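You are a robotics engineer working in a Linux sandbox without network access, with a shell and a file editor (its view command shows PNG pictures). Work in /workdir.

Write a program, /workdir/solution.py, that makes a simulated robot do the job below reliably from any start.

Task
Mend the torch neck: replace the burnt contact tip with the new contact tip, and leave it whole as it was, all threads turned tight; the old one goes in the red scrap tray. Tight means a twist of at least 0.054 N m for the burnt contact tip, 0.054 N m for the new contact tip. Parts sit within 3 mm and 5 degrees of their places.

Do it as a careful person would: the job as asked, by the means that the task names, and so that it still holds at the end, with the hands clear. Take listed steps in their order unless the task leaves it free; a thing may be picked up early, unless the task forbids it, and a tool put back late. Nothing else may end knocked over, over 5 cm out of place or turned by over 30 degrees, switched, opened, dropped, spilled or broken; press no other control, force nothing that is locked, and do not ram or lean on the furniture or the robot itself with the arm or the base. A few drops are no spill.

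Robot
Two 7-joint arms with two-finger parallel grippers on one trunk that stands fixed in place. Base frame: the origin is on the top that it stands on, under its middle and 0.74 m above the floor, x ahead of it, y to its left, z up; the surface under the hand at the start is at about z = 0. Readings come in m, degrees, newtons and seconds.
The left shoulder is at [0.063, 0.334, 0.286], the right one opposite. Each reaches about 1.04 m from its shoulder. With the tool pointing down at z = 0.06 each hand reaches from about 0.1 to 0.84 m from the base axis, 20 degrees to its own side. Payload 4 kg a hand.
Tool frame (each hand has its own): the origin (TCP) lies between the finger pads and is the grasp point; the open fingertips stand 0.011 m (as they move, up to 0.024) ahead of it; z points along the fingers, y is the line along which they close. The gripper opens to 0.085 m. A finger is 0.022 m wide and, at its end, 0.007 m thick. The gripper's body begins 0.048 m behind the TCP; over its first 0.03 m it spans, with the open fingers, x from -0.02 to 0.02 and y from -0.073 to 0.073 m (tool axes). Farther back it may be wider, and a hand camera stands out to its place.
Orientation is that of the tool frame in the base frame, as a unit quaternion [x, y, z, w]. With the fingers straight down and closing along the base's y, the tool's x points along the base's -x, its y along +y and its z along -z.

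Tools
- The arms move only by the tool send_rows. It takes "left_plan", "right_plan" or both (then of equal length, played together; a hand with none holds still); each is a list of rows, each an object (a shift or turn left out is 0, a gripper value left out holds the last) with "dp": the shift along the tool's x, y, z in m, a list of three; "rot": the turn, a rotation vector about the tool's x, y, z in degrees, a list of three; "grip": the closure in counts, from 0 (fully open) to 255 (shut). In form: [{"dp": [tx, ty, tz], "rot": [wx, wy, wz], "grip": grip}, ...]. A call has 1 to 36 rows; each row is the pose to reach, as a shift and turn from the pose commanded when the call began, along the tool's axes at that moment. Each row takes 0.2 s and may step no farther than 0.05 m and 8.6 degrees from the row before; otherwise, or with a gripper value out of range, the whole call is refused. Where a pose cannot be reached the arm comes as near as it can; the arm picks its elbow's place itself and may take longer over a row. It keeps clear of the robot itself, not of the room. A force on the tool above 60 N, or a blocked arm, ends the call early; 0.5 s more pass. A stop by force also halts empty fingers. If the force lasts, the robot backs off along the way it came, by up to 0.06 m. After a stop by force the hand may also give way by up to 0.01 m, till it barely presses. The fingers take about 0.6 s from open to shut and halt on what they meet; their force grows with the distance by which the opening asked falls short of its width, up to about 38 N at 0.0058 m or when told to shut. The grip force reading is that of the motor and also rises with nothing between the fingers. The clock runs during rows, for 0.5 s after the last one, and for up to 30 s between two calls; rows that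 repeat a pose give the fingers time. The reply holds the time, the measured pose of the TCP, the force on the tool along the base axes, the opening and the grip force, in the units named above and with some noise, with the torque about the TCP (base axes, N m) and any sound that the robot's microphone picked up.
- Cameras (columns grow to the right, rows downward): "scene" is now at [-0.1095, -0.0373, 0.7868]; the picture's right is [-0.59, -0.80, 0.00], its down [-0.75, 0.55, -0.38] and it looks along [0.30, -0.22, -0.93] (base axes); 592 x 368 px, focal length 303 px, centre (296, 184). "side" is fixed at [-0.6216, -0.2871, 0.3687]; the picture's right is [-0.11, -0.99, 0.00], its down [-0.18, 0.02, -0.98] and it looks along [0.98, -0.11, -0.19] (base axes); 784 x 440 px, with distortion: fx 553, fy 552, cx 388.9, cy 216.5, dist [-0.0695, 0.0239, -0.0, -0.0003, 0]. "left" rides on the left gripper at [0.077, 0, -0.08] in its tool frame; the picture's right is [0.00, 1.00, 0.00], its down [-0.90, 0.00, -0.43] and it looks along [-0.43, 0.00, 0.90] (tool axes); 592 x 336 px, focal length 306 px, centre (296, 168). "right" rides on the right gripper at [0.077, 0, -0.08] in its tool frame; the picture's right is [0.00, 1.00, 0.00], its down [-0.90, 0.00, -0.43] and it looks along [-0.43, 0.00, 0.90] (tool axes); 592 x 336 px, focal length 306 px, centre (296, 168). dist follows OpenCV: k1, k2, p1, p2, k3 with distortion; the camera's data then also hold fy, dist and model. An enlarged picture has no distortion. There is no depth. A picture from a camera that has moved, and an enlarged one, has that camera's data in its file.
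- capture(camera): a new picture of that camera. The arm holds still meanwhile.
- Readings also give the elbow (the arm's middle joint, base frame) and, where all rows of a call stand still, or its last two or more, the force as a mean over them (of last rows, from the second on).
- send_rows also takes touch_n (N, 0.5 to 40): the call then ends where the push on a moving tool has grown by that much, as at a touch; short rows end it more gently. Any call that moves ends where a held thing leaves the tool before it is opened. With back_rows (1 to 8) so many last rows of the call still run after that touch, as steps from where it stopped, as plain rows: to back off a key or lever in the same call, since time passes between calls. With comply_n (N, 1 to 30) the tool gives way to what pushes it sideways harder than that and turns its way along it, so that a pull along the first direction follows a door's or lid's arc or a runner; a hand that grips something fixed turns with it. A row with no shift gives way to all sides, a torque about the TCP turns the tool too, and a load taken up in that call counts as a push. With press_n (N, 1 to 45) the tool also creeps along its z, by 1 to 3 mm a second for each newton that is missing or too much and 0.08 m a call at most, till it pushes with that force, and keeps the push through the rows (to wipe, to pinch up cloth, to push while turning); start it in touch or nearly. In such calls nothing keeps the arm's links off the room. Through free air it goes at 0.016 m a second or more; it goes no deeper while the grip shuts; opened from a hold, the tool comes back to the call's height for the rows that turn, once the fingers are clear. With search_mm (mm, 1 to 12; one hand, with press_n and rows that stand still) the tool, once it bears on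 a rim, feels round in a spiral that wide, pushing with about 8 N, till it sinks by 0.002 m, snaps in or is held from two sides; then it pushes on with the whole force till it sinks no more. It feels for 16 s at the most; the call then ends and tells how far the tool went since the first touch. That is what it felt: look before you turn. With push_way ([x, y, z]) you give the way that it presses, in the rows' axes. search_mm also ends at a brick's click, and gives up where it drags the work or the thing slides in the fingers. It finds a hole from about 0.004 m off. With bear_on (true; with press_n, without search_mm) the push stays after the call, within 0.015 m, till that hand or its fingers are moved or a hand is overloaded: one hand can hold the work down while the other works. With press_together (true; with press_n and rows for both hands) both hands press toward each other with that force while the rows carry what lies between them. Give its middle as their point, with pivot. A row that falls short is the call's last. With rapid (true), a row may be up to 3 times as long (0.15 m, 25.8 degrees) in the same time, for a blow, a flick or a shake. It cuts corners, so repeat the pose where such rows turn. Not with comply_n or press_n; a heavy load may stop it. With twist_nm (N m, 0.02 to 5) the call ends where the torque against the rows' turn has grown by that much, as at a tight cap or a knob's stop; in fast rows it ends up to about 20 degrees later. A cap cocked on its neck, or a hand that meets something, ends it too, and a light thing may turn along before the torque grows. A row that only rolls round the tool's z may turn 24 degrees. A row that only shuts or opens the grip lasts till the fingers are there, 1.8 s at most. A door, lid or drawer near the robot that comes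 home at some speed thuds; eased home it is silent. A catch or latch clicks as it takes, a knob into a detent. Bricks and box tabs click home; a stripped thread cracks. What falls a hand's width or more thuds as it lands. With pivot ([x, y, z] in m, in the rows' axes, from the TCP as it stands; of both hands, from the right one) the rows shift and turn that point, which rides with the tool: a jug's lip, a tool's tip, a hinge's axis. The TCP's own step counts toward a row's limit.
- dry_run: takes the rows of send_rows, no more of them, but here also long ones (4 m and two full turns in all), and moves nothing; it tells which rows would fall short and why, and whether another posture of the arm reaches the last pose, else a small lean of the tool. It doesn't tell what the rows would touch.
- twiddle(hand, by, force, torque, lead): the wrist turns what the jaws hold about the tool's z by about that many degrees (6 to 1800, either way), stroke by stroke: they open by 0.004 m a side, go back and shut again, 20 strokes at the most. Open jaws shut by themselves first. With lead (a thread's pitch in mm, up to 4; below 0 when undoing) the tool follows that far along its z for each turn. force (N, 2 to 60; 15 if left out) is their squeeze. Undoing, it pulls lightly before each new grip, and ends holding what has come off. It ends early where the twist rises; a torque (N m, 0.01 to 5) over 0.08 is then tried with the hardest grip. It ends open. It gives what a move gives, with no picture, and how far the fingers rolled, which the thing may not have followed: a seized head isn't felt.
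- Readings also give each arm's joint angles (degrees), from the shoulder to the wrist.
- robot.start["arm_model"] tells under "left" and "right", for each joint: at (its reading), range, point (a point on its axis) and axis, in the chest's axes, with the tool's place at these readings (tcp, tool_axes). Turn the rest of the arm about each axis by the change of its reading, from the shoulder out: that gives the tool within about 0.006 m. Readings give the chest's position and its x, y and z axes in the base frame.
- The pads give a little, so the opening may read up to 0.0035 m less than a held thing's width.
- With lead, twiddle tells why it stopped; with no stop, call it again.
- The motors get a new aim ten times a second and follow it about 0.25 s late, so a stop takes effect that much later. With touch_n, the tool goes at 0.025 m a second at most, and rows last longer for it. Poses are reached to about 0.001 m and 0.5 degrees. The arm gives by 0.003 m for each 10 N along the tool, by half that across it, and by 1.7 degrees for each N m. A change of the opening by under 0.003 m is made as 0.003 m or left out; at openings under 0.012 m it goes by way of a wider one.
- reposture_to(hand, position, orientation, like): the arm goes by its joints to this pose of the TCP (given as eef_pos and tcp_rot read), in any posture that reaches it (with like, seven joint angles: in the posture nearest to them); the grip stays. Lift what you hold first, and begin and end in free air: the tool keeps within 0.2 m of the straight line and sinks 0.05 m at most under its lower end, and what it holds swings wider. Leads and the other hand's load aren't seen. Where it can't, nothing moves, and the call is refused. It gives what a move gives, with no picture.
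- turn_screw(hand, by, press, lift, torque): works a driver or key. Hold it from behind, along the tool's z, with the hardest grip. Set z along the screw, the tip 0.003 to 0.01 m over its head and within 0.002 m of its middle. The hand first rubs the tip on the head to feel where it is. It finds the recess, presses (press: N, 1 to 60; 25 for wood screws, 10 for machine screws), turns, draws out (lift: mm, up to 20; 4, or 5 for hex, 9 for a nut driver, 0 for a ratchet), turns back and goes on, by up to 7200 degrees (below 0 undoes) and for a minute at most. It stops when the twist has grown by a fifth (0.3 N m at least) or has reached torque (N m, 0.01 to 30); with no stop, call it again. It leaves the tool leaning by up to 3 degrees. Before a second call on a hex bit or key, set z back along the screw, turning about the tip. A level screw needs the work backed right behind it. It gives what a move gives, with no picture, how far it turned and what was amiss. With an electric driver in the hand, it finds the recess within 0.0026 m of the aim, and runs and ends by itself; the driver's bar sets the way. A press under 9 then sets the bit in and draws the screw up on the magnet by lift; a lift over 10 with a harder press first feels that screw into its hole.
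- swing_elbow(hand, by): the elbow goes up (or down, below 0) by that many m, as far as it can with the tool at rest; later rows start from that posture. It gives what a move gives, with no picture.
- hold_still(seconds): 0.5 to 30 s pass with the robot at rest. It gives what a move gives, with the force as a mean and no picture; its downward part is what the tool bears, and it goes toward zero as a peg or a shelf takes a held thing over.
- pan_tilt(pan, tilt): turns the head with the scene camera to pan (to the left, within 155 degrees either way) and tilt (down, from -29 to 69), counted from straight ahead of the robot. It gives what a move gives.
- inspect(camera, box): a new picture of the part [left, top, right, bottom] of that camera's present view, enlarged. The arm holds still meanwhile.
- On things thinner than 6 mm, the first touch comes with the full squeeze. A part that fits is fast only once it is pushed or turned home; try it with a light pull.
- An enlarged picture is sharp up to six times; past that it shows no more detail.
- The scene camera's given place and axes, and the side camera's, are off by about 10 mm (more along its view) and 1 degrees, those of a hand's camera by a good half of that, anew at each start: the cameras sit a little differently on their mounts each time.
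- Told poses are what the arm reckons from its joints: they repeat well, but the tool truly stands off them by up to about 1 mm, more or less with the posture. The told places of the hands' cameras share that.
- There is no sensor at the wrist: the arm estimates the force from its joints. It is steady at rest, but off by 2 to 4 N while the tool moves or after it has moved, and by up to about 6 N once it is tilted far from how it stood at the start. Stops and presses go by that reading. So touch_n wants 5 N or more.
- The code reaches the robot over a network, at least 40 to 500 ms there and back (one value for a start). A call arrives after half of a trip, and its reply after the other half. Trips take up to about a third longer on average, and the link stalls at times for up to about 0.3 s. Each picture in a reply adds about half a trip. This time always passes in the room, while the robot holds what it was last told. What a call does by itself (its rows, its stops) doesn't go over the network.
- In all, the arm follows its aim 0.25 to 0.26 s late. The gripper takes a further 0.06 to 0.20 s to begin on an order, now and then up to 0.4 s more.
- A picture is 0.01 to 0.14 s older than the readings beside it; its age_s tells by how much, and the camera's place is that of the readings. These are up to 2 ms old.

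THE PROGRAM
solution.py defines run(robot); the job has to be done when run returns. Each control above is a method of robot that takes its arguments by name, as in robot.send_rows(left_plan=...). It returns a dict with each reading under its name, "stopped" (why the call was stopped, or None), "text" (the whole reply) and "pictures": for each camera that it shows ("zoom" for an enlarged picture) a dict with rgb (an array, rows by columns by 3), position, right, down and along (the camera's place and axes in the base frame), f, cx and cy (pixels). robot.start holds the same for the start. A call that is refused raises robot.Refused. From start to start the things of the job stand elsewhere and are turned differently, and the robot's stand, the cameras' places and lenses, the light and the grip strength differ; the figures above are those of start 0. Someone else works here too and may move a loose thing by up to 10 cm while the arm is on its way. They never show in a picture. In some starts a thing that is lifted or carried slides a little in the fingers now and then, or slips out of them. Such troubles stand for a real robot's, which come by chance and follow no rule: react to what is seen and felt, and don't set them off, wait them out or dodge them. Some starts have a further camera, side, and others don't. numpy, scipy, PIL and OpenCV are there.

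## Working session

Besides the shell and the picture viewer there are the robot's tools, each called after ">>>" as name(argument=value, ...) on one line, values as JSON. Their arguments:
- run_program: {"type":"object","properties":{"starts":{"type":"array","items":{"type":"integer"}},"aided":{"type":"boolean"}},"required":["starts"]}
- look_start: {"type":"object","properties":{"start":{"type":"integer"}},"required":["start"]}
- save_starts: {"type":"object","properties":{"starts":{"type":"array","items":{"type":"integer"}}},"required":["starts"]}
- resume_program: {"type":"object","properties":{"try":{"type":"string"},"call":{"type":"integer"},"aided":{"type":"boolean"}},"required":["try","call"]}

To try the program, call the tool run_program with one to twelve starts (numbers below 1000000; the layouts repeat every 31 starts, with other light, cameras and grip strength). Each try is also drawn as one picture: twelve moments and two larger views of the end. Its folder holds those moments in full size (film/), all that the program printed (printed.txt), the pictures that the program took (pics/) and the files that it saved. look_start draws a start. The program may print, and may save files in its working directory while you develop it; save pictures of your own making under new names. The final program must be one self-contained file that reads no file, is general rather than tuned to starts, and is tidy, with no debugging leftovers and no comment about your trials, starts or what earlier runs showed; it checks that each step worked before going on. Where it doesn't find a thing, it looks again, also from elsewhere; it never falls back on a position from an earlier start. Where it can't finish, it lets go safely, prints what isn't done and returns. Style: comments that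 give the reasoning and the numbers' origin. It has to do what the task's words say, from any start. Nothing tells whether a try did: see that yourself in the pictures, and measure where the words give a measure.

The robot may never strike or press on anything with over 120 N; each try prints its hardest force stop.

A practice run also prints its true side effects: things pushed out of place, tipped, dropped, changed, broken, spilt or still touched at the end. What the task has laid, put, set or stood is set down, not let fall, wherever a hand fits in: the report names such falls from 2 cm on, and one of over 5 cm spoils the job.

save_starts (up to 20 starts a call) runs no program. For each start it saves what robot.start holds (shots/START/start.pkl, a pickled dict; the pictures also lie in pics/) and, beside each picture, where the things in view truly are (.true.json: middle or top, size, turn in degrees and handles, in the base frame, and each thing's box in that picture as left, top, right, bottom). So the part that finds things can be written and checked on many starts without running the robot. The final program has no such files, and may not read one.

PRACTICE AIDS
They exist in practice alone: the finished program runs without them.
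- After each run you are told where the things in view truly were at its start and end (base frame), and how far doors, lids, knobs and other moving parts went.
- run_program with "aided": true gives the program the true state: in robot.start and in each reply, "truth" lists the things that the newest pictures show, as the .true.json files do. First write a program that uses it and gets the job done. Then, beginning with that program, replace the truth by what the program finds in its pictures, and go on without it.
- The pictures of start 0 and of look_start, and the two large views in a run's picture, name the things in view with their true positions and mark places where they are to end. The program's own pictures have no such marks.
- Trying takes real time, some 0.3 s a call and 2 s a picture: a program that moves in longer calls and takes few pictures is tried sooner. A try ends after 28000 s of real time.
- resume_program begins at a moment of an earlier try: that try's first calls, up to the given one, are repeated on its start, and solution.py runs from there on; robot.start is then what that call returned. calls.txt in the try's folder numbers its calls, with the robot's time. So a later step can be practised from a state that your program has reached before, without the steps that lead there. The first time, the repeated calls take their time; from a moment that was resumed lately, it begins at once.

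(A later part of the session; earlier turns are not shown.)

```bash
cd /workdir && cat src/i_scout.py
```

```text
# ---------------------------------------------------------------- looking round

class Scout:
    """Keeps what is known of the bench up to date, with the head's camera and the working hand's."""

    def __init__(self, robot):
        self.robot, self.bench, self.hand = robot, Bench(), None
        self.chains = {side: Chain(robot.start, side) for side in ('left', 'right')}
        self.scene_tint = None

    # ---- the workplace

    def arm_solids(self, side, reply):
        return self.chains[side].solids(np.radians(reply[side + '_joint angles']), reply[side + '_gripper_width'])

    def scene_view(self, picture, reply):
        if self.scene_tint is None:
            self.scene_tint = bench_tint(picture)
        view = View(picture, self.scene_tint)
        arms = self.arm_solids('left', reply) + self.arm_solids('right', reply)
        view.screens = [solid.grown(0.006) for solid in POLE + arms]
        return view

    def scene_views(self, pan, around=None):
        """The head's picture with this pan, and an enlarged one round a point.

        The head's camera is off by up to 3 cm, and differently with each pan; the clamp shows by how much."""
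        reply = self.robot.pan_tilt(pan=float(np.clip(pan, -150, 150)), tilt=68)    # the head's stops are at 155 and 69
        views = [self.scene_view(self.robot.capture(camera='scene')['pictures']['scene'], reply)]
        if around is not None:
            zoom = self.robot.inspect(camera='scene', box=views[0].window(around, 0.24))
            views.append(self.scene_view(zoom['pictures']['zoom'], reply))
        clamp = self.bench.clamp
        if clamp is not None:
            seen, score = search(views, clamp_template, pose_grid(clamp, 0.056, 0.008, clamp[2:]), 0.008, 2)
            for view in views if score > 0.25 else ():
                view.position += (clamp - seen) * [1, 1, 0]
        return views

    def survey(self):
        bench, start = self.bench, self.robot.start
        clamp = find_clamp([self.scene_view(start['pictures']['scene'], start)])
        for pan in (0, -50, 50, -100, 100):
            if clamp is None:
                clamp = find_clamp(self.scene_views(pan))
        if clamp is None:
            raise Setback("didn't find the torch neck in its clamp")

        # An arm can't point down within 0.25 m of its own shoulder, so the farther one works.
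        side, idle = ('left', 'right') if clamp[1] < 0 else ('right', 'left')
        self.hand = Hand(self.robot, side, bench)
        bench.robot = POLE + HEAD + self.arm_solids(idle, self.park(idle))
        pan = pan_toward(clamp)
        ahead = self.scene_views(pan, clamp * [1, 1, 0])
        closer = find_clamp(ahead)
        bench.clamp = clamp if closer is None else closer
        views = self.scene_views(pan + 70) + self.scene_views(pan - 70) + ahead
        bench.leaflet, bench.tray = find_leaflet(views[:3], bench.clamp), find_tray(views)
        bench.wall_off(self.arm_solids(side, start))    # for the first move; the bench's edge is mapped after that
        bench.parts[NOZZLE] = NOZZLE.standing(bench.clamp, NOZZLE_SEAT)
        bench.overviews = views

    def park(self, side):
        """Turns the idle arm out to its own side, upper arm upright, so that it is slim and out of the way.
        Should it meet something, it goes back to where it was."""
        before = list(self.robot.start[side + '_joint angles'])
        for joints in ([-90, 8, 0, 97, 0, 75, before[6]], before):
            tcp, tool, _, _ = self.chains[side].forward(np.radians(joints))
            with contextlib.suppress(self.robot.Refused):
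                reply = self.robot.reposture_to(hand=side, position=list(tcp[0]), like=joints,
                                                orientation=list(Rotation.from_matrix(tool[0]).as_quat()))
                if not reply['stopped']:
                    return reply
        return self.robot.hold_still(seconds=0.5)

    def calibrate(self):
        """Measures the clamp and the hand camera's mount together, then the things round the clamp."""
        bench, hand = self.bench, self.hand
        torch, overviews, close_ups = bench.clamp * [1, 1, 0], [], []
        # A little toward its own shoulder, the open hand has more room beside the idle arm.
        foot = torch + 0.03 * level(bearing(hand.chain.shoulder - torch))
        tool, span = hand.begin_turn(foot + 0.29 * UP, foot + 0.29 * UP, FULL_OPENING, (130, -130, 90, -90, 60, -60))
        # Two heights tell the camera's error along its view. At the lower, the fingertips clear the nozzle by 5 cm.
        for share, height in ((0, 0.29), (0.5, 0.21), (1, 0.29)):
            if share:
                hand.go(foot + height * UP, turn(UP, share * span) @ tool)
            overviews.append(hand.overview(calibrated=False))
            close_ups.append(hand.close_up(torch + 0.06 * UP, 0.095, calibrated=False))
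        near = pose_grid(bench.clamp, 0.024, 0.008, bench.clamp[2] + np.array([-5, 0, 5]))
        error, clamp, support = fit_camera_and_clamp(close_ups, search(close_ups, clamp_template, near, 0.008, 5)[0])
        if support < 0.6:
            raise Setback("couldn't measure the clamp")
        hand.camera_error = error

        shift = (clamp - bench.clamp) * [1, 1, 0]
        for view in bench.overviews:
            view.position += shift
        overviews = [view.remounted(error) for view in overviews]
        bench.clamp, bench.overviews = clamp, bench.overviews + overviews
        bench.parts = {part: part.standing(clamp, part.seat) for part in (NOZZLE, OLD_TIP)}
        bench.holder, bench.tray = find_holder(overviews), find_tray(bench.overviews)
        if bench.leaflet is not None:
            near = pose_grid(bench.leaflet + shift, 0.02, 0.01, bench.leaflet[2] + np.arange(-6, 7, 3))
            bench.leaflet = search(bench.overviews, leaflet_template, near, 0.01, 3)[0]
        bench.map_spots(hand.chain.column)

    # ---- loose things

    def look_round(self, hints, centre, reach):
        """Yields places with the hand camera's picture of each: the hints first, then the bench round the centre.
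        That begins 12 cm out, just past where someone may have moved a thing."""
        bench = self.bench

        def places():
            yield from hints
            unseen = bench.spots
            while len(unseen):
                spot = unseen[np.argmin(np.abs(np.linalg.norm(unseen - centre, axis=1) - 0.12))]
                unseen = unseen[np.linalg.norm(unseen - spot, axis=1) > 0.7 * reach]
                yield spot

        for spot in itertools.islice(places(), 16):
            try:
                self.hand.look_at(spot, reach)
            except NoWay:
                continue
            overview = self.hand.overview()
            if bench.holder is None:
                bench.holder = find_holder([overview])
            tray = find_tray([overview])    # it is loose, and may have been moved
            if tray is not None and overview.shows(place(rectangle(*TRAY_HALF, 0, 0.02), tray)).mean() > 0.7:
                bench.tray = tray
            yield spot, overview

    def locate_tray(self, last=None):
        centre = (self.bench.clamp if last is None else last) * [1, 1, 0]
        for _, overview in self.look_round([] if last is None else [centre], centre, 0.3):
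            self.bench.tray = find_tray([overview])
            if self.bench.tray is not None:
                return
        raise Setback("didn't find the scrap tray")

    def candidates(self, part, views):
        """Points where these views show a patch that could be the part, and that no known thing accounts for."""
        bench, points = self.bench, []
        others = bench.standing_screens() + [solid.grown(0.004) for other, pose in bench.parts.items()
                                             if other is not part for solid in other.solids_at(pose)]
        for view, look in itertools.product(views, part.marks):
            if look == 'pale':
                view = view.over_bench(bench.board(0.008))
            for point in view.blobs(look, 0.6 * part.width, 1.2e-4, 2.5 * part.width * part.length):
                point = bench.landing(view, point, 0.6 * part.width)
                if bench.bears(point) and not hidden(point, view.position, others):
                    points.append(point)
        return distinct(points, 0.025)

    def close_up(self, part, point):
        view = self.hand.close_up(point, 0.75 * part.length)
        view.screens += self.bench.standing_screens()
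        return view

    def locate(self, part):
        """Finds a part: where it last was, then wherever a picture hints at it, then all round."""
        bench, tried = self.bench, []
        last = bench.forget(part)
        if last is not None and bench.over_neck(last) and self.rise_on_neck(part, last) is not None:
            return
        centre = (bench.clamp if last is None else last[0]) * [1, 1, 0]

        def hints():
            if last is None:
                yield from self.candidates(part, bench.overviews[::-1])[:3]
            yield centre
            yield from self.candidates(part, self.scene_views(pan_toward(centre), centre))[:3]

        for spot, overview in self.look_round(hints(), centre, 0.22):
            points = [point for point in self.candidates(part, [overview])
                      if sum(np.linalg.norm(point - other) < 0.02 for other in tried) < 2]
            for point in by_distance(points, spot)[:2]:
                tried.append(point)
                if not overview.shows(point + ring(0.6 * part.length, 0.0)).all():
                    with contextlib.suppress(NoWay):
                        self.hand.look_at(point, 0.22, [overview])
                        overview = self.hand.overview()
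                        point = by_distance(self.candidates(part, [overview]) or [point], point)[0]
                view = self.close_up(part, point)
                pose = recognise(view, part, point, bench)
                if pose is not None:
                    bench.parts[part], bench.sightings[part] = pose, [view]
                    return
        raise Setback(f"didn't find the {part.name}")

    def look_again(self, part):
        """Measures a part anew from where the hand is, if that shows it. It must still be about where it was."""
        bench = self.bench
        pose = bench.parts[part]
        view = self.close_up(part, pose[0])
        if view.shows(pose[0] + np.vstack(part.silhouette(pose)[1]) @ any_frame(pose[1]).T).mean() < 0.3:
            return
        lean = 0.1 if upright(pose) else 4
        alone, support = fit_part([view], part, pose, (0.003, 0.003, 0.001), lean)
        # Against things of its own colour it has little outline, so the right colour counts too.
        enough = 0.2 if colour_share(view, part, alone) > 0.7 else 0.38
        if support < enough or np.linalg.norm(alone[0] - pose[0]) > 0.006:
            bench.forget(part)
            raise Setback(f'the {part.name} is no longer where it was')
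        if upright(pose) or np.linalg.norm(alone[0] - pose[0]) > 0.003 or angle_between(alone[1], pose[1]) > 6:
            bench.sightings[part], bench.parts[part] = [view], alone
        else:
            bench.sightings[part].append(view)
            bench.parts[part] = fit_part(bench.sightings[part], part, alone, 0.002, lean, (0.002, 0.001, 0.0006))[0]

    def rise_on_neck(self, part, last):
        """How far above its seat a part stands on the neck, as seen from above; None if it isn't there."""
        bench, hand = self.bench, self.hand
        seat = part.standing(bench.clamp, part.seat)
        expected = np.clip(last[0][2] - seat[0][2], 0, 0.02)
        bench.parts[part] = part.standing(bench.clamp, part.seat + expected)
        hand.set_opening(top_hold(part).opening)
        turns = best_turns(hand.chain, bench.solids(), top_hold(part), (seat[0] + (part.length + expected) * UP, UP))
        hand.go_to_one(((tcp, tool, None) for tcp, tool in hand.ranked(turns)[::2]), 'look at the neck')
        view = hand.close_up(seat[0] + part.length / 3 * UP, 0.035)
        pose, support = best_fit(fit_part([view], part, (seat[0] + rise * UP, UP), (0.0004, 0.0004, 0.004), 0.1)
                                 for rise in (0, 0.006, 0.012, 0.018))
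        if support < 0.55 and part is NOZZLE:
            # Loose, it lolls by up to 6 degrees, which moves its mouth by 8 mm. The jaws will set it straight.
            pose = part.standing(bench.clamp, NOZZLE_LOOSE)
            support = max(fit_part([view], part, (pose[0] + aside, UP), 0.002, 0.1)[1] for aside in ring(0.006, 0, n=8))
        if support < 0.55:
            bench.forget(part)
            return None
        rise = pose[0][2] - seat[0][2]
        bench.parts[part] = part.standing(bench.clamp, part.seat + rise)
        return rise

    def tray_holds(self, part):
        """Whether a patch of the part's size shows against the tray's red floor."""
        self.hand.look_at(self.bench.tray * [1, 1, 0], 0.22)
        patches = self.hand.overview().blobs('not red', 0.01, 6e-5, 2.5 * part.width * part.length)
        return any(self.bench.in_tray(patch) for patch in patches)

    def is_bare(self, spot):
        """Whether the hand's camera sees nothing but wood round this spot. Shadows' edges spoil a few points."""
        points = spot + np.vstack([ring(radius, 0.004, n=16) for radius in (0.007, 0.014, 0.021)])
        votes, _ = self.hand.overview().votes('wood', points, 1)
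        return np.mean(votes < -0.3) < 0.12

    def measure_hold(self):
        """Where the held tip really sits in the fingers. Its shank mirrors them, so a fit may be weak though it
        is right; only a clearly better one elsewhere shows that the tip has slid or swung."""
        hand = self.hand
        middle, axis = hand.part_pose()
        view = hand.close_up(middle, 0.032)
        pose, support = fit_part([view], hand.part, (middle, axis), 0.002, 4)
        if support < 0.65:
            guesses = [(middle + slid * way, turn(hand.tool[:, 1], swung) @ axis)
                       for way in (-axis, hand.tool[:, 2]) for slid in (0, 0.005, 0.01) for swung in (0, -15, 15)]
            other, better = best_fit(fit_part([view], hand.part, guess, 0.004, 10) for guess in guesses)
            pose, support = (other, better) if better > support + 0.2 else (pose, support)
        if support > 0.55:
            axes = frame(pose[1], (hand.tool @ hand.hold.tool.T)[:, 0])
            hand.hold = dataclasses.replace(hand.hold, tcp=(hand.tcp - pose[0]) @ axes, tool=axes.T @ hand.tool)

    def neck_offset(self):
        """How far to the side the neck's top seems from here. The held tip is seen with the same errors, so
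        they cancel. Along the line of sight one picture tells too little."""
        expected = NECK_RING.standing(self.bench.clamp, NECK_RING.seat)
        view = self.hand.close_up(expected[0], 0.012)
        view.screens += self.hand.part.solids_at(self.hand.part_pose())
        pose, support = fit_part([view], NECK_RING, expected, 0.002, 0.1, (0.003, 0.0015, 0.0008, 0.0005))
        aside = unit(np.cross(UP, expected[0] - view.position))
        return aside * ((pose[0] - expected[0]) @ aside) * (support > 0.5)
```

```bash
cd /workdir && cat src/j_job.py
```

```text
# ---------------------------------------------------------------- the job

class Job:
    """Each step begins from what is known at the time, so that it can be begun again after a setback."""

    def __init__(self, robot):
        self.robot, self.scout = robot, Scout(robot)
        self.bench = self.scout.bench
        self.staged = []    # poses in which a part was laid out before
        # How the hand was turned when it drew a part off the neck and when it stood it on the bench.
        # Doing both alike on the way back leaves the part turned as it was.
        self.drawn_with, self.stood_with = {}, {}
        self.neck_bare = False      # whether the burnt tip is out
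        self.loose_rise = None      # how high the new tip seemed to stand before it was screwed in

    @property
    def hand(self):
        return self.scout.hand

    def find(self, part):
        """The part's pose, after a search if it has moved or was dropped."""
        if part not in self.bench.parts:
            self.scout.locate(part)
        return self.bench.parts[part]

    # ---- taking things

    def take(self, part, grips):
        """Shuts the jaws on a part with the first of these grips (tcp, tool, hold) that the arm can reach.
        Returns the way back out."""
        bench, hand = self.bench, self.hand
        if not grips:
            raise Setback(f'found no room to grip the {part.name}')
        before = bench.parts[part]
        length = 0.04 + part.length / 2 * upright(before)
        hand.set_opening(grips[0][2].opening)
        hover, tool, tcp, hold = hand.go_to_one(
            ((tcp + hand.way_out(tcp, tool, hold.opening, length, part), tool, tcp, hold) for tcp, tool, hold in grips),
            f'take the {part.name}')
        hand.set_opening(hold.opening)

        if not bench.over_neck(before):
            # Someone may have moved it while the arm was on its way.
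            self.scout.look_again(part)
        after = bench.parts[part]
        swing = np.eye(3) if upright(before) else turn(UP, bearing(after[1]) - bearing(before[1]))
        back, tcp, tool = swing @ (hover - tcp), after[0] + swing @ (tcp - before[0]), swing @ tool
        hand.slide(tcp + back * (1 - 0.02 / length), tool, step=0.005)
        if hand.feel(tcp, 8) > 0.003 or not hand.grasp(part, hold):
            hand.slide(hover)
            bench.forget(part)
            raise Setback(f'missed the {part.name}')
        return back

    def take_upright(self, part):
        hand, hold, stood = self.hand, top_hold(part), self.stood_with.pop(part, None)
        turns = best_turns(hand.chain, self.bench.solids(part, NEW_TIP, OLD_TIP, NECK), hold, (self.find(part)[0], UP))
        self.take(part, [(tcp, tool, hold) for tcp, tool in hand.ranked(turns, like=stood)[::2]])
        if stood is not None:
            self.drawn_with[part] = self.drawn_with[part] @ stood.T @ hand.tool

    def pick_up(self, part, *kinds):
        """Lifts a part off the bench: with the first kind of holds that there is room for, else any way that works."""
        bench, hand, scout = self.bench, self.hand, self.scout
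        pose = self.find(part)
        if upright(pose):
            self.take_upright(part)
            hand.slide(hand.tcp + 0.015 * UP)
            return
        if bench.gap_at(pose[0], part) < 0.05:
            # In a tight place a second view, from another side, pins it down better.
            hand.look_at(pose[0], 0.2, bench.sightings[part])
            scout.look_again(part)
        pose, solids = bench.parts[part], bench.solids(part)

        def grips():
            for holds in kinds:
                # Room counts most, then the holds' own order, then level jaws.
                roomy = [(gap - 0.001 * rank - 0.03 * abs(tool[2, 1]), tcp, tool, hold)
                         for rank, hold in enumerate(holds)
                         for gap, tcp, tool in best_turns(hand.chain, solids + [LOW_BENCH], hold, pose, 0.012)
                         if gap > 0.005]
                yield sorted(roomy, key=lambda grip: -grip[0])[:4]
            yield sorted(free_grips(hand.chain, [BENCH] + solids, part, pose, hand.rng),
                         key=lambda grip: 0.002 * hand.efforts([grip[1]], [grip[2]])[0] - grip[0])

        for choice in filter(None, grips()):
            with contextlib.suppress(NoWay):
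                back = self.take(part, [grip[1:] for grip in choice])
                hand.slide(hand.tcp + 0.7 * back)
                return
        raise NoWay(f'found no way to grip the {part.name}')

    def neck_holds(self, part, goal):
        """The slanted holds with which the hand has room to stand this part upright on the neck."""
        solids = self.bench.solids(NEW_TIP, OLD_TIP, NOZZLE, NECK)
        holds = slanted_holds(part)
        gaps = [min(best_turns(self.hand.chain, solids, hold, goal)[0][0], 0.012) for hold in holds]
        return [hold for hold, gap in zip(holds, gaps) if gap > max(gaps) - 0.002]

    def bring_to_neck(self, part, goal, height):
        """Brings a part upright to this height over its goal. A lying one is taken with the fingers aslant; where
        there is no room for that, it is first laid out in the open, if need be by way of a steeper hold."""
        bench, hand = self.bench, self.hand
        kinds = self.neck_holds(part, goal), slanted_holds(part, (74, 82, 90, 98))
        for _ in range(4):
            if hand.part is None:
                self.pick_up(part, *kinds)
            if hand.hold.slant < 66 and hand.hold.width == part.width:
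                if part is NEW_TIP:
                    self.scout.measure_hold()
                turns = best_turns(hand.chain, bench.solids(NEW_TIP, NECK), hand.hold, goal)
                turns = hand.ranked(turns, 0.004, 0.018, self.drawn_with.get(part))
                with contextlib.suppress(NoWay):
                    hand.go_to_one(((tcp + height * UP, tool, tcp) for tcp, tool in turns[::2]), 'the neck')
                    return
            try:
                self.lay_out(part, kinds[0])
            except NoWay:
                self.lay_out(part, kinds[1])
        raise Setback(f"couldn't get the right grip on the {part.name}")

    # ---- setting things down

    def lower(self, tcp, tool):
        """Lowers the held part by feel and lets go. It may have slid out by 2 cm, and so touch down early.
        The hand then backs off far enough to clear its top."""
        hand, part = self.hand, self.hand.part
        hand.slide(tcp + 0.028 * UP, tool)
        if hand.feel(tcp - 0.005 * UP) > 0.029:
            raise Setback(f'something is in the way of the {part.name}')
        hand.release()
        hand.withdraw(0.075 if part is NOZZLE else 0.05, part)

    def set_down(self, options):
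        """Sets the held part on the bench at the first of these tool poses that the arm can reach."""
        bench, hand, part = self.bench, self.hand, self.hand.part
        approaches = ((tcp + 0.04 * UP, tool, tcp) for tcp, tool in options)
        _, tool, tcp = hand.go_to_one(approaches, f'put down the {part.name}')
        spot = hand.part_pose()[0] * [1, 1, 0]
        if not self.scout.is_bare(spot):
            bench.spots = bench.spots[np.linalg.norm(bench.spots - spot, axis=1) > 0.05]
            raise Setback(f'something lies where the {part.name} was to go')
        self.lower(tcp, tool)

    def resting_poses(self, spot, leans):
        """Tool poses that rest the held part on this spot; the hand leans where the arm needs it to."""
        hand, tools = self.hand, leaning_tools(leans, 30)
        body = np.vstack(hand.skins()[-len(hand.part.solids):]) @ tools.transpose(0, 2, 1)
        tcps = spot - body.mean(1) * [1, 1, 0] - np.outer(body[..., 2].min(1), UP)
        gaps = room(hand.chain, self.bench.solids(), tcps + 0.002 * UP, tools, [hand.hold.opening])
        return hand.ranked(zip(gaps, tcps, tools))[::3]

    def put_aside(self):
        part, spots = self.hand.part, by_distance(self.bench.open_spots(0.04), self.hand.tcp)
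        self.set_down(pose for spot in distinct(spots, 0.04) for pose in self.resting_poses(spot, ())[:2])
        self.bench.forget(part)

    def lay_out(self, part, holds):
        """Lays the held part on the open bench so that one of these holds can take it.

        It may be rolled about its axis, and, where the hand has no room otherwise, touch down with one end first."""
        bench, hand = self.bench, self.hand
        solids, body = bench.solids() + [LOW_BENCH], np.vstack([solid.skin(0.004) for solid in part.solids])
        tilts, spins = (grid.ravel() for grid in np.meshgrid([0, 10, 20, 30], range(-48, 49, 4)))
        variants = Rotation.from_euler('YZ', np.column_stack([-tilts, spins]), degrees=True).as_matrix()

        def options():
            for pose in itertools.islice(staging_poses(hand.chain, bench, part, holds, hand.tcp, self.staged), 60):
                frames = frame(pose[1], UP) @ variants
                middles = pose[0] * [1, 1, 0] - np.outer((frames[:, 2] @ body.T).min(1), UP)
                tcp, tool = hand.hold.at(middles, frames)
                gaps = room(hand.chain, solids, tcp, tool, [hand.hold.opening])
                # In degrees of tilt: 1 mm of room is worth 2, and level jaws and steep fingers count too.
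                worth = 2000 * gaps - tilts - 40 * np.abs(tool[:, 2, 1]) - 10 * tool[:, 2, 2]
                i = np.argmax(np.where(gaps > 0.006, worth, -np.inf))
                if gaps[i] > 0.006:
                    self.staged.append(pose)
                    yield tcp[i], tool[i]
        self.set_down(options())
        bench.forget(part)

    def nozzle_spots(self):
        """Where the nozzle can stand: near the torch and not behind the leaflet, but 11 cm (the hand's half width
        with its camera) from all that the hand has yet to do there."""
        bench, goal = self.bench, NEW_TIP.standing(self.bench.clamp, TIP_LOOSE)
        busy = [goal[0], bench.parts.get(NEW_TIP, goal)[0]]
        staging = staging_poses(self.hand.chain, bench, NEW_TIP, self.neck_holds(NEW_TIP, goal), busy[-1])
        for middle, axis in itertools.islice(staging, 1):
            busy += [middle, middle + 0.05 * axis]
        spots = bench.open_spots(0.035, NOZZLE)
        worth = -np.linalg.norm(spots[:, :2] - bench.clamp[:2], axis=1) - 0.3 * hidden(spots, goal[0], bench.board())
        for point in busy:
            worth += 3 * np.minimum(np.linalg.norm(spots[:, :2] - point[:2], axis=1), 0.11)
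        return distinct(spots[np.argsort(-worth)], 0.025)

    # ---- the threads

    def turn_tip(self, part, way, most, **how):
        """Turns a tip in the neck (way 1 tightens, -1 undoes) till the robot tells why it stopped, or by `most`
        degrees, and returns what it told. Each call spans little, or it would swing the camera all round."""
        hand, hold = self.hand, top_hold(part)
        point = np.append(self.bench.clamp[:2], self.bench.parts[part][0][2] + hold.tcp[2])
        hand.set_opening(hold.opening)
        tool, span = hand.begin_turn(point + 0.045 * UP, point, 0.022, -way * np.array([150, 120, 90, 60]), part)
        if hand.feel(point, 8) > 0.003:
            raise Setback(f'the jaws met something on their way to the {part.name}')
        for turned in range(0, most, abs(span)):
            if turned:
                hand.slide(np.append(point[:2], hand.tcp[2]), tool)
            hand.note(self.robot.twiddle(hand=hand.side, by=-int(span), lead=way * PITCH_MM, **how))
            if 'stopped' in hand.told:
                break
        return hand.told

    def unscrew(self, part):
        """The thread is 5 mm long, or 1200 degrees, and a burnt tip wants the hardest squeeze to come loose.
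        A light pull shows whether it is free."""
        hand = self.hand
        self.turn_tip(part, -1, 1350, force=40)
        if not hand.grasp(part, top_hold(part)):
            self.bench.forget(part)
            raise Setback(f'missed the {part.name}')
        if hand.feel(hand.tcp + 0.012 * UP, 8) > 0.003:
            hand.release()
            raise Setback(f"the {part.name} didn't come off")
        hand.slide(hand.tcp + 0.013 * UP, step=0.005)

    def upright_at(self, middle):
        """The tool's pose that stands the held part upright there, with the hand turned as it now is."""
        hand = self.hand
        return hand.hold.at(middle, frame(UP, (hand.tool @ hand.hold.tool.T)[:, 0]))

    def insert(self):
        """Stands the new tip in the neck's bore, where its pilot has 1.2 mm of play. On the rim it is 3 mm higher."""
        hand, scout = self.hand, self.scout
        goal = NEW_TIP.standing(self.bench.clamp, TIP_LOOSE)[0]
        self.bring_to_neck(NEW_TIP, (goal, UP), 0.03)
        for height in (0.018, 0.008):
            scout.measure_hold()
            if angle_between(hand.part_pose()[1], UP) > 8:
                raise Setback('the new tip has swung round in the fingers')
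            tcp, tool = self.upright_at(goal + (scout.neck_offset() if height < 0.01 else 0))
            hand.slide(tcp + height * UP, tool, step=0.003)
        hand.feel(tcp - 0.003 * UP, 5)
        # Heights repeat to about 0.7 mm; more than half the rim's 3 mm means that it still stands on the rim.
        if hand.tcp[2] > tcp[2] + 0.0007:
            hand.feel_in()
        if hand.tcp[2] > tcp[2] + 0.0017:
            hand.slide(tcp + 0.02 * UP)
            raise Setback("the new tip didn't find the bore")
        hand.release()
        hand.slide(hand.tcp + 0.04 * UP)

    # ---- the steps

    def get_ready(self):
        """The new tip and the tray are found before anything is taken apart."""
        self.find(NEW_TIP)
        if self.bench.tray is None:
            self.scout.locate_tray()

    def take_off_nozzle(self):
        bench, hand = self.bench, self.hand
        if hand.part is None and not bench.over_neck(self.find(NOZZLE)):
            return
        spots = self.nozzle_spots()
        if hand.part is None:
            self.take_upright(NOZZLE)
            self.drawn_with[NOZZLE] = hand.tool
            # It leaves its seat at about 8 N. It must then clear the tip even if it has slid by 2 cm.
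            hand.slide(hand.tcp + 0.012 * UP, step=0.004)
            hand.slide(hand.tcp + (TIP_SEAT + OLD_TIP.length - NOZZLE_SEAT + 0.016) * UP)
        self.set_down(option for least in (0.012, 0.006) for spot in spots for option in hand.ranked(
            best_turns(hand.chain, bench.solids(), hand.hold, NOZZLE.standing(spot)), least)[:3:2])
        self.stood_with[NOZZLE], bench.parts[NOZZLE] = hand.tool, NOZZLE.standing(bench.parts[NOZZLE][0])
        self.scout.look_again(NOZZLE)

    def scrap_old_tip(self):
        bench, hand, scout = self.bench, self.hand, self.scout
        if hand.part is None:
            pose = self.find(OLD_TIP)
            self.neck_bare = not bench.over_neck(pose)
            try:
                # Even one that fell into the tray is taken up and laid down properly, if the fingers have room.
                (self.pick_up if self.neck_bare else self.unscrew)(OLD_TIP)
            except NoWay:
                if bench.tray is not None and bench.in_tray(pose[0]):
                    return
                raise
            self.neck_bare = True
        if bench.tray is None:
            scout.locate_tray()
        expected = bench.tray
        options = self.resting_poses(np.append(expected[:2], TRAY_FLOOR), (12, 24, 36, 48))
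        _, tool, tcp = hand.go_to_one(((tcp + 0.06 * UP, tool, tcp) for tcp, tool in options), 'the scrap tray')
        seen = find_tray([hand.overview()])
        if seen is None:
            scout.locate_tray(expected)
        else:
            bench.tray = seen
        if seen is None or np.linalg.norm(seen[:2] - expected[:2]) > 0.015:
            raise Setback("the scrap tray isn't where it was")
        self.lower(tcp + (seen - expected) * [1, 1, 0], tool)
        if not scout.tray_holds(OLD_TIP):
            bench.forget(OLD_TIP)
            raise Setback("the burnt tip doesn't show in the tray")

    def fit_new_tip(self):
        bench, hand, scout = self.bench, self.hand, self.scout
        if hand.part is None:
            scout.locate(NEW_TIP)
        if hand.part or not bench.over_neck(bench.parts[NEW_TIP]):
            self.insert()
            self.loose_rise = scout.rise_on_neck(NEW_TIP, bench.parts[NEW_TIP])
            if self.loose_rise is None:
                raise Setback("the new tip doesn't stand in the neck")
        # 0.1 N m is nearly twice what counts as tight, and a little short of where the pads slip.
        text = self.turn_tip(NEW_TIP, 1, 1500, force=20, torque=0.1)
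        hand.withdraw(0.045, NEW_TIP)
        rise = scout.rise_on_neck(NEW_TIP, bench.parts[NEW_TIP])
        if rise is None or 'rose to the torque' not in text:
            raise Setback("the new tip didn't come tight")
        # Seen from above, a height may be 3 mm off, but alike in both looks. So having sunk counts as well.
        thread = TIP_LOOSE - TIP_SEAT
        if rise > thread / 2 and (self.loose_rise or thread) - rise < thread / 2:
            self.unscrew(NEW_TIP)
            raise Setback('the new tip jammed above its seat')

    def refit_nozzle(self):
        bench, hand = self.bench, self.hand
        seat = NOZZLE.standing(bench.clamp, NOZZLE_SEAT)
        if hand.part or not bench.over_neck(self.find(NOZZLE)):
            self.bring_to_neck(NOZZLE, seat, TIP_SEAT + NEW_TIP.length - NOZZLE_SEAT + 0.028)
            tcp, tool = self.upright_at(seat[0])
            hand.slide(tcp + 0.09 * UP, tool, step=0.005)
            if hand.feel(tcp, 8) > 0.025:
                # It has caught on the tip's collar or on the diffuser.
                hand.feel_in()
                if hand.feel(np.append(hand.tcp[:2], tcp[2]), 8) > 0.025:
                    hand.slide(tcp + 0.1 * UP)
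                    self.put_aside()    # to take it with a fresh grip
                    raise Setback("the nozzle didn't go over the diffuser")
            if hand.hold.slant > 20:
                hand.release()
                hand.withdraw(0.075, NOZZLE)
        if hand.part is None:
            self.take_upright(NOZZLE)
        # The push fit snaps home at about 15 N.
        hand.slide(hand.tcp - 0.03 * UP, step=0.0015, touch_n=25)
        snapped = 'snap' in hand.told
        hand.release()
        hand.withdraw(0.075, NOZZLE)
        rise = self.scout.rise_on_neck(NOZZLE, bench.parts[NOZZLE])
        # It may be 3 mm off its seat. Its snap vouches for it where the measure is in doubt.
        if rise is None or rise > (0.0035 if snapped else 0.002):
            raise Setback("the nozzle isn't home")

    # ---- seeing it through

    def back_off(self):
        """After a setback, empty jaws let go of whatever they have shut on, and the hand gets some room."""
        hand = self.hand
        if hand is None:
            return
        hand.rest()
        if hand.part is None and hand.width < 0.04:
            hand.set_opening(max(hand.width + 0.008, 0.026))
        if clearance([BENCH] + self.bench.solids(), hand.skins(), hand.tcp[None], hand.tool[None], 0.02)[0] < 0.01:
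            hand.withdraw(0.045)

    def attempt(self, step, tries=6):
        """Whether a step worked in the end. Any fault counts as a setback, be it a refused call or a fit whose
        algebra fails on a useless picture, so that the robot is never left in the middle of a move."""
        for again in range(tries):
            try:
                if again:
                    self.back_off()
                step()
                return True
            except Exception as trouble:
                print('Setback:', trouble)
        return False

    def stand_clear(self):
        """Sets down what the hand may still hold, and lifts it clear of the work."""
        hand = self.hand
        if hand.part:
            self.put_aside()
        hand.go(np.append(hand.tcp[:2], max(hand.tcp[2], 0.27)), hand.tool)     # fingertips 10 cm over the nozzle

    def do(self):
        steps = [(self.scout.survey, 'find the torch'),
                 (self.scout.calibrate, 'measure the torch'),
                 (self.get_ready, 'find the new tip and the scrap tray'),
                 (self.take_off_nozzle, 'take off the nozzle'),
                 (self.scrap_old_tip, 'put the burnt tip in the scrap tray'),
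                 (self.fit_new_tip, 'screw the new tip in tight'),
                 (self.refit_nozzle, 'put the nozzle back on')]
        undone = []
        for i, (step, name) in enumerate(steps):
            if self.attempt(step):
                continue
            undone.append(name)
            # A burnt tip that is out, but not in the tray, doesn't keep the torch from being put together.
            if not (step == self.scrap_old_tip and self.neck_bare and self.attempt(self.stand_clear, 3)):
                undone += [name for _, name in steps[i + 1:]]
                break
        if self.hand:
            self.attempt(self.stand_clear, 3)
        print('Not done: ' + '; '.join(undone) if undone else 'The torch neck is mended.')


def run(robot):
    Job(robot).do()
```

View /workdir/runs/072_start232/film.png

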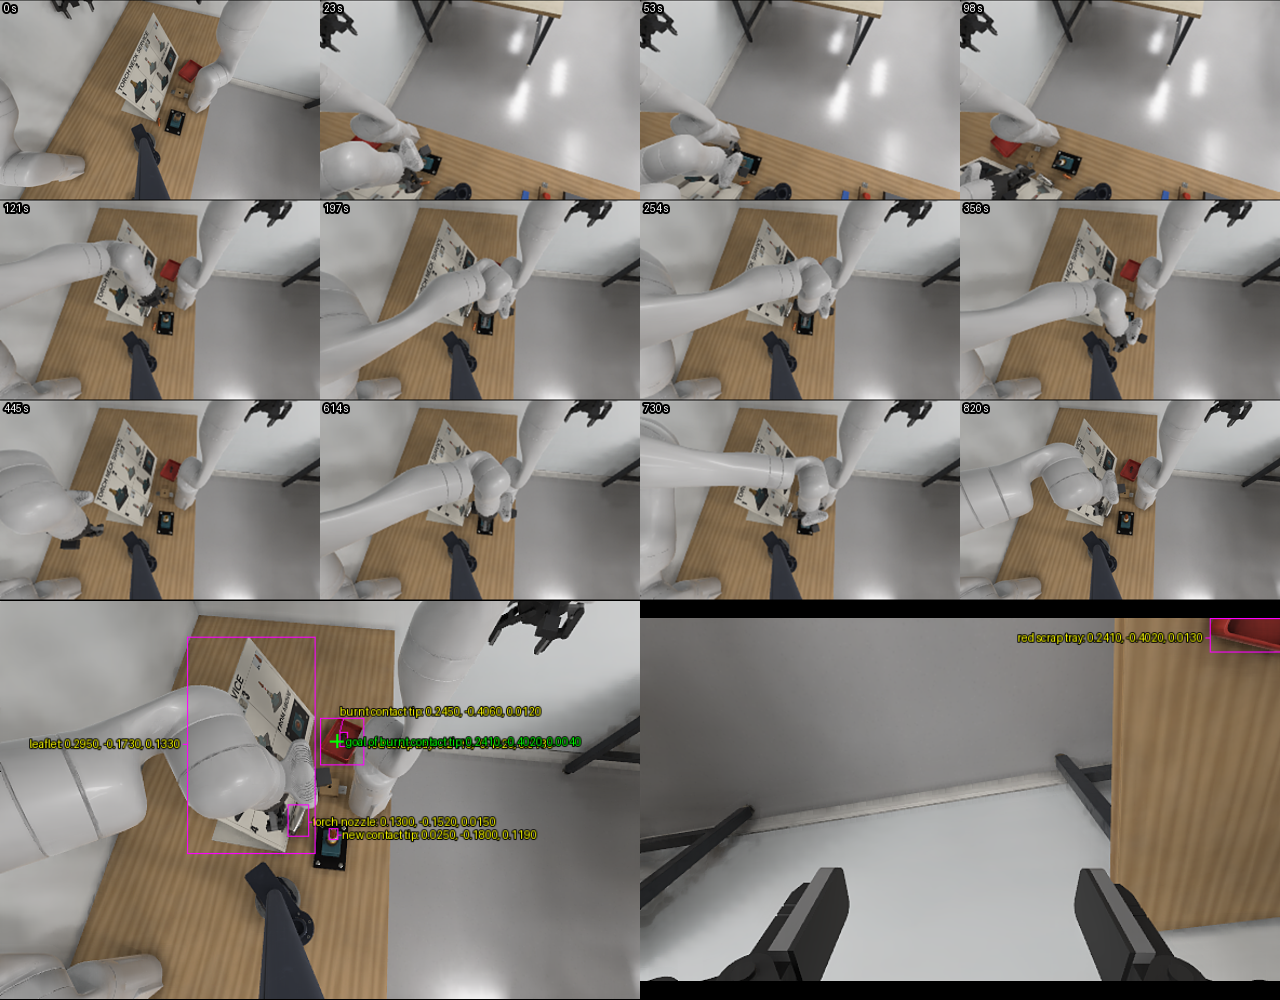

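```bash
cd /workdir && cat runs/072_start232/printed.txt | cut -c1-400; grep -n -i "drop\|Setback\|touch\|contact" runs/072_start232/log.txt | cut -c1-200 | head -30; ls runs/072_start232/pics | tail -8
```

```text
DROP nozzle [ 0.042 -0.152  0.252]
![41] heard: thud
Setback: the nozzle slipped out of the fingers
DROP burnt contact tip [ 0.023 -0.154  0.159]
Setback: the burnt contact tip slipped out of the fingers
DROP new contact tip [0.115 0.092 0.288]
![176] heard: thud
Setback: the new contact tip slipped out of the fingers
Setback: found no way to grip the nozzle
Setback: found no way to grip the nozzle
Setback: found no way to grip the nozzle
Setback: found no way to grip the nozzle
Setback: found no way to grip the nozzle
Setback: found no way to grip the nozzle
Not done: put the nozzle back on
END 820.1 s 322 calls 1 refused; cpu 97 | wall 0.408 spots 2036 leaf [-6. -2.] -2.5 tray [-4.  5.] holder [-0.  1.] turn it has come off its th laid neck [ 0.1  0.5 -0. ] rise new 5.2 turn the twist at the wrist rise new 0.4
24:> locate new contact tip
46:  [36] 60s send_ 30 {'touch_n': 8} [ 0.0249 -0.1799  0.1084] [ -0.2   0.1 130.3] w 0.0439 F [1.9, 1.5, 2.1] q [ 92  39  -3  90   2  51 134]
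52:DROP nozzle [ 0.042 -0.152  0.252]
56:Setback: the nozzle slipped out of the fingers
114:> unscrew burnt contact tip
115:> turn_tip burnt contact tip
119:  [84] 158s send_ 23 {'touch_n': 8} [ 0.0261 -0.1808  0.1359] [-0.2  0.1 99.9] w 0.026 F [1.6, 0.7, 0.4] q [ 91  37  -4  88   3  56 164]
140:  [105] 297s send_ 7 {'touch_n': 8} [ 0.0247 -0.1808  0.1579] [   0.3    0.2 -140. ] w 0.012 F [1.5, -0.6, -0.3] q [ 84  37 -16  85  11  60  38]
143:DROP burnt contact tip [ 0.023 -0.154  0.159]
146:Setback: the burnt contact tip slipped out of the fingers
150:> locate burnt contact tip
169:> pick_up burnt contact tip
170:> take burnt contact tip
172:> look_again burnt contact tip
177:  [130] 341s send_ 10 {'touch_n': 8} [-0.1077 -0.1052  0.0295] [ 16.2  22.9 144.6] w 0.026 F [2.1, -0.7, 1.5] q [ 92  51  -6  91 -24  55 137]
194:  [145] 385s send_ 17 {'touch_n': 6.0} [ 0.2372 -0.3912  0.0379] [-12.1  -0.1 120.4] w 0.0125 F [0.9, 0.4, 5.2] q [ 74  67  -3  44   0  57 165]
197:> tray_holds burnt contact tip
204:> locate new contact tip
220:> bring_to_neck new contact tip
221:> pick_up new contact tip
226:> look_again new contact tip
230:> take new contact tip
233:> look_again new contact tip
238:  [171] 429s send_ 11 {'touch_n': 8} [ 0.0517 -0.1171  0.0261] [  -2.8   -1.8 -143. ] w 0.0559 F [1.8, -0.7, 0.7] q [ 92  40   0 109   4  28  48]
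242:> lay_out new contact tip
246:DROP new contact tip [0.115 0.092 0.288]
250:Setback: the new contact tip slipped out of the fingers
254:> locate new contact tip
272:> bring_to_neck new contact tip
273:> pick_up new contact tip
350_zoom.json
350_zoom.png
356_zoom.json
356_zoom.png
362_zoom.json
362_zoom.png
369_zoom.json
369_zoom.png
```

```bash
cd /workdir && grep -l "no way to grip\|no room to grip" runs/0[4-7]*/printed.txt | while read f; do echo "$f $(grep -c 'to grip' $f) $(tail -3 $f | grep -o 'Not done.*\|mended' | head -1)"; done; echo; grep -h -o "leaf \[[^]]*\] [-0-9.]*" runs/07*/printed.txt runs/06*/printed.txt | tr '\n' ';' | cut -c1-2500; echo; cat hooks.py
```

```text
runs/042_start121/printed.txt 3 
runs/042_start122/printed.txt 3 
runs/046_start167/printed.txt 2 
runs/050_start55/printed.txt 3 mended
runs/063_start214/printed.txt 5 Not done: screw the new tip in tight; put the nozzle back on
runs/064_start45/printed.txt 6 
runs/072_start231/printed.txt 5 Not done: put the burnt tip in the scrap tray; screw the new tip in tight; put the nozzle back on
runs/072_start232/printed.txt 6 Not done: put the nozzle back on

leaf [-6. -0.] -0.8;leaf [-16.  11.] -2.2;leaf [-7.  2.] -1.1;leaf [-2.  1.] -1.0;leaf [ 6. -3.] 1.6;leaf [-1. -1.] -0.9;leaf [-24. -11.] 1.4;leaf [-3.  3.] 0.9;leaf [ 2. -7.] -0.9;leaf [-4. -6.] 1.9;leaf [ 76. 830.] -7.1;leaf [ 3. -5.] -1.0;leaf [5. 1.] 0.4;leaf [119. 861.] -5.6;leaf [ 7. -1.] -1.6;leaf [-7.  1.] -2.4;leaf [12. -4.] -0.1;leaf [-10.   2.] -1.4;leaf [ 4. -2.] 0.0;leaf [-11.  -2.] -3.1;leaf [-3. -2.] -1.6;leaf [ 7. -0.] -1.0;leaf [-3.  3.] -0.1;leaf [ 2. -1.] 2.8;leaf [ 21. -16.] -7.2;leaf [-6. -1.] -0.9;leaf [-6. -2.] -2.5;leaf [-6.  1.] -0.8;leaf [-9. -3.] 0.5;leaf [-5.  5.] 0.5;leaf [122. 863.] -5.2;leaf [ 5. -3.] -0.4;leaf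 [11.  6.] 1.9;leaf [-3.  0.] -0.8;leaf [  0.2021  -0.2434 316.25  ] ;leaf [  0.2066  -0.2562 312.5   ] ;



# ======================= dev hooks
import re, time as _time, traceback as _tb, pickle as _pk
np.set_printoptions(precision=4, suppress=True, linewidth=220)
_log = open('log.txt', 'w'); _print = print
def log(*a): _print(*a, file=_log, flush=True)
def print(*a): _print(*a); log(*a)
def to_course(tcp, tool):
    hinge = np.cross(-UP, tool[:, 2])
    lean = hinge / (np.linalg.norm(hinge) + 1e-12) * np.arccos(np.clip(-tool[2, 2], -1, 1))
    return np.array([*tcp, *lean[:2], np.radians(bearing(Rotation.from_rotvec(-lean).apply(tool[:, 0])))])
class _Spy:
    def __init__(s, robot):
        s.robot, s.start, s.Refused, s.truth, s.n, s.t = robot, robot.start, robot.Refused, {}, 0, 0; s.refused = 0
        s.truth.update({t['name']: t for t in robot.start.get('truth', [])})
    def __getattr__(s, name):
        def call(**kw):
            try: r = getattr(s.robot, name)(**kw)
            except s.Refused as e: log('  REFUSED', name, str(e)[:100], np.round(kw.get('position', 0), 3), np.round(kw.get('like', 0))); s.refused += 1; raise
            s.n += 1; s.t = r.get('time_s', s.t)
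            s.truth.update({t['name']: t for t in r.get('truth', [])})
            extra = [l.replace("(left hand): the force on the tool changed by as much as was asked; the commanded pose now lies on the row's line, as far along as the tool got", 'TOUCH')
                     for l in r['text'].split('\n') if not l.startswith(('left_', 'right_', 'chest', 'head', 'time_s', 'left joints allow', 'right joints allow'))]
            opts = {k: v for k, v in kw.items() if not k.endswith('_plan') and k not in ('hand', 'lead', 'push_way')}
            if name in ('send_rows', 'twiddle', 'swing_elbow', 'reposture_to'):
                R = Rotation.from_quat(r['left_tcp_rot']).as_matrix(); c = to_course(np.array(r['left_eef_pos']), R)
                log(f"  [{s.n}] {s.t:.0f}s {name[:5]}", len(kw.get('left_plan', [])), opts if opts and name != 'reposture_to' else '', c[:3], np.degrees(c[3:]).round(1), 'w', r['left_gripper_width'], 'F', r['left_ft_force'], 'q', np.round(r['left_joint angles']).astype(int), *extra)
                odd = [e for e in extra if not any(k in e for k in ('TOUCH', 'fingers rolled', 'strokes', 'heard: pop', 'heard: snap', 'come off', 'rose to'))]
                if odd: print(f'![{s.n}]', *[o[:140] for o in odd])
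            elif name == 'dry_run':
                if 'every row' not in r['text']: log(f"  [{s.n}] dry", re.sub(r'row [\d, ]+', '', ' '.join(extra))[:260])
            elif name in ('capture', 'inspect'): log(f"  [{s.n}] {name}", kw['camera'])
            elif extra: log(f'  [{s.n}] {name}', *extra)
            return r
        return call
_TRUE = {'new contact tip': 'new contact tip', 'burnt contact tip': 'burnt contact tip', 'nozzle': 'torch nozzle'}
def _wrap(cls, name):
    f = getattr(cls, name)
    def g(self, *a, **k):
        t0 = _time.process_time()
        if name != 'go': log('>', name, *[x.name for x in a if isinstance(x, Part)])
        try: r = f(self, *a, **k)
        except Setback: raise
        except Exception: print('FAULT', _tb.format_exc()[-500:]); raise
        if name == 'turn_tip': _notes.append('turn ' + r.split('stopped:')[-1].strip()[:22] if 'stopped' in r else 'turn NOSTOP')
        if name == 'rise_on_neck': _notes.append(f'rise {a[0].name[:3]} {r if r is None else round(r * 1e3, 1)}')
        if name == 'neck_offset': _notes.append(f'neck {(r * 1e3).round(1)}')
        if name == 'lay_out': _notes.append('laid')
        if name == 'calibrate': log('   bench', *[(k, getattr(self.bench, k)) for k in ('clamp', 'leaflet', 'holder', 'tray')], len(self.bench.spots))
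        if name == 'calibrate' and self.bench.wall: _w = self.bench.wall[0]; _notes.append(f'wall {_w.centre @ _w.axes[:, 0] - .5:.3f} spots {len(self.bench.spots)}')
        if name == 'calibrate' and _spy.truth:
            T, b = _spy.truth, self.bench
            if 'leaflet' in T:
                L = T['leaflet']; true = np.array([*(np.array(L['centre']) - .0965 * level(L['yaw'] + 90))[:2], L['yaw']])
                _notes.append('leaf None' if b.leaflet is None else f'leaf {((b.leaflet - true)[:2] * 1e3).round()} {(b.leaflet[2] - true[2] + 180) % 360 - 180:.1f}')
            if 'scrap' in T: _notes.append('tray None' if b.tray is None else f"tray {((b.tray[:2] - T['scrap']['top'][:2]) * 1e3).round()}")
            _notes.append('holder None' if b.holder is None else f'holder {((b.holder[:2] - place(np.array([.16, .02, 0]), [*T["torch nozzle"]["centre"][:2], T["torch nozzle"]["yaw"]])[:2]) * 1e3).round()}')
        if _time.process_time() - t0 > 1.5 and name in ('go', 'look_at', 'nozzle_spots', 'pick_up') or r is False or name in ('rise_on_neck', 'neck_offset', 'is_bare'):
            log('<', name, round(_time.process_time() - t0, 1), r if isinstance(r, (bool, float, np.bool_, np.ndarray)) else '')
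        return r
    setattr(cls, name, g)
_notes = []
for _c in (Job, Scout):
    for _n in [n for n in vars(_c) if callable(getattr(_c, n)) and n not in ('__init__', 'arm_solids', 'scene_view', 'candidates', 'look_round', 'close_up', 'find', 'neck_holds', 'attempt', 'do', 'resting_poses')]: _wrap(_c, _n)
_wrap(Hand, 'go'); _wrap(Hand, 'look_at')
_fit_part = fit_part
def fit_part(views, part, pose, shift, lean, *a):
    r = _fit_part(views, part, pose, shift, lean, *a)
    if lean != 10:
        T = _spy.truth.get(_TRUE.get(part.name), {})
        log('   fit', part.name[:6], len(views), r[0][0], 'tilt', round(angle_between(r[0][1], UP), 1), 'to', round(bearing(r[0][1])), 'sup', round(r[1], 2), 'moved', ((r[0][0] - pose[0]) * 1e3).round(1), 'TRUE', T.get('centre'), T.get('tilt'))
    return r
_calibrate = fit_camera_and_clamp
def fit_camera_and_clamp(*a):
    r = _calibrate(*a); log('   cal', r[0][:3] * 1e3, np.degrees(r[0][3:]), r[1], r[2]); return r
_views = []
_view = Hand.view
def _v(self, picture, calibrated):
    v = _view(self, picture, calibrated)
    _views.append(dict(n=_spy.n, picture={k: (cv2.imencode('.png', x)[1] if k == 'rgb' else x) for k, x in picture.items()}, tcp=self.tcp, width=self.width, error=self.camera_error, tint=self.tint, truth=dict(_spy.truth)))
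    return v
Hand.view = _v
_run = run
def run(robot):
    global _spy
    _spy = _Spy(robot)
    try: _run(_spy)
    except Exception: print(_tb.format_exc()[-700:])
    _pk.dump(_views, open('views.pkl', 'wb'))
    print('END', _spy.t, 's', _spy.n, 'calls', _spy.refused, 'refused; cpu', round(_time.process_time()), '|', *_notes)
```

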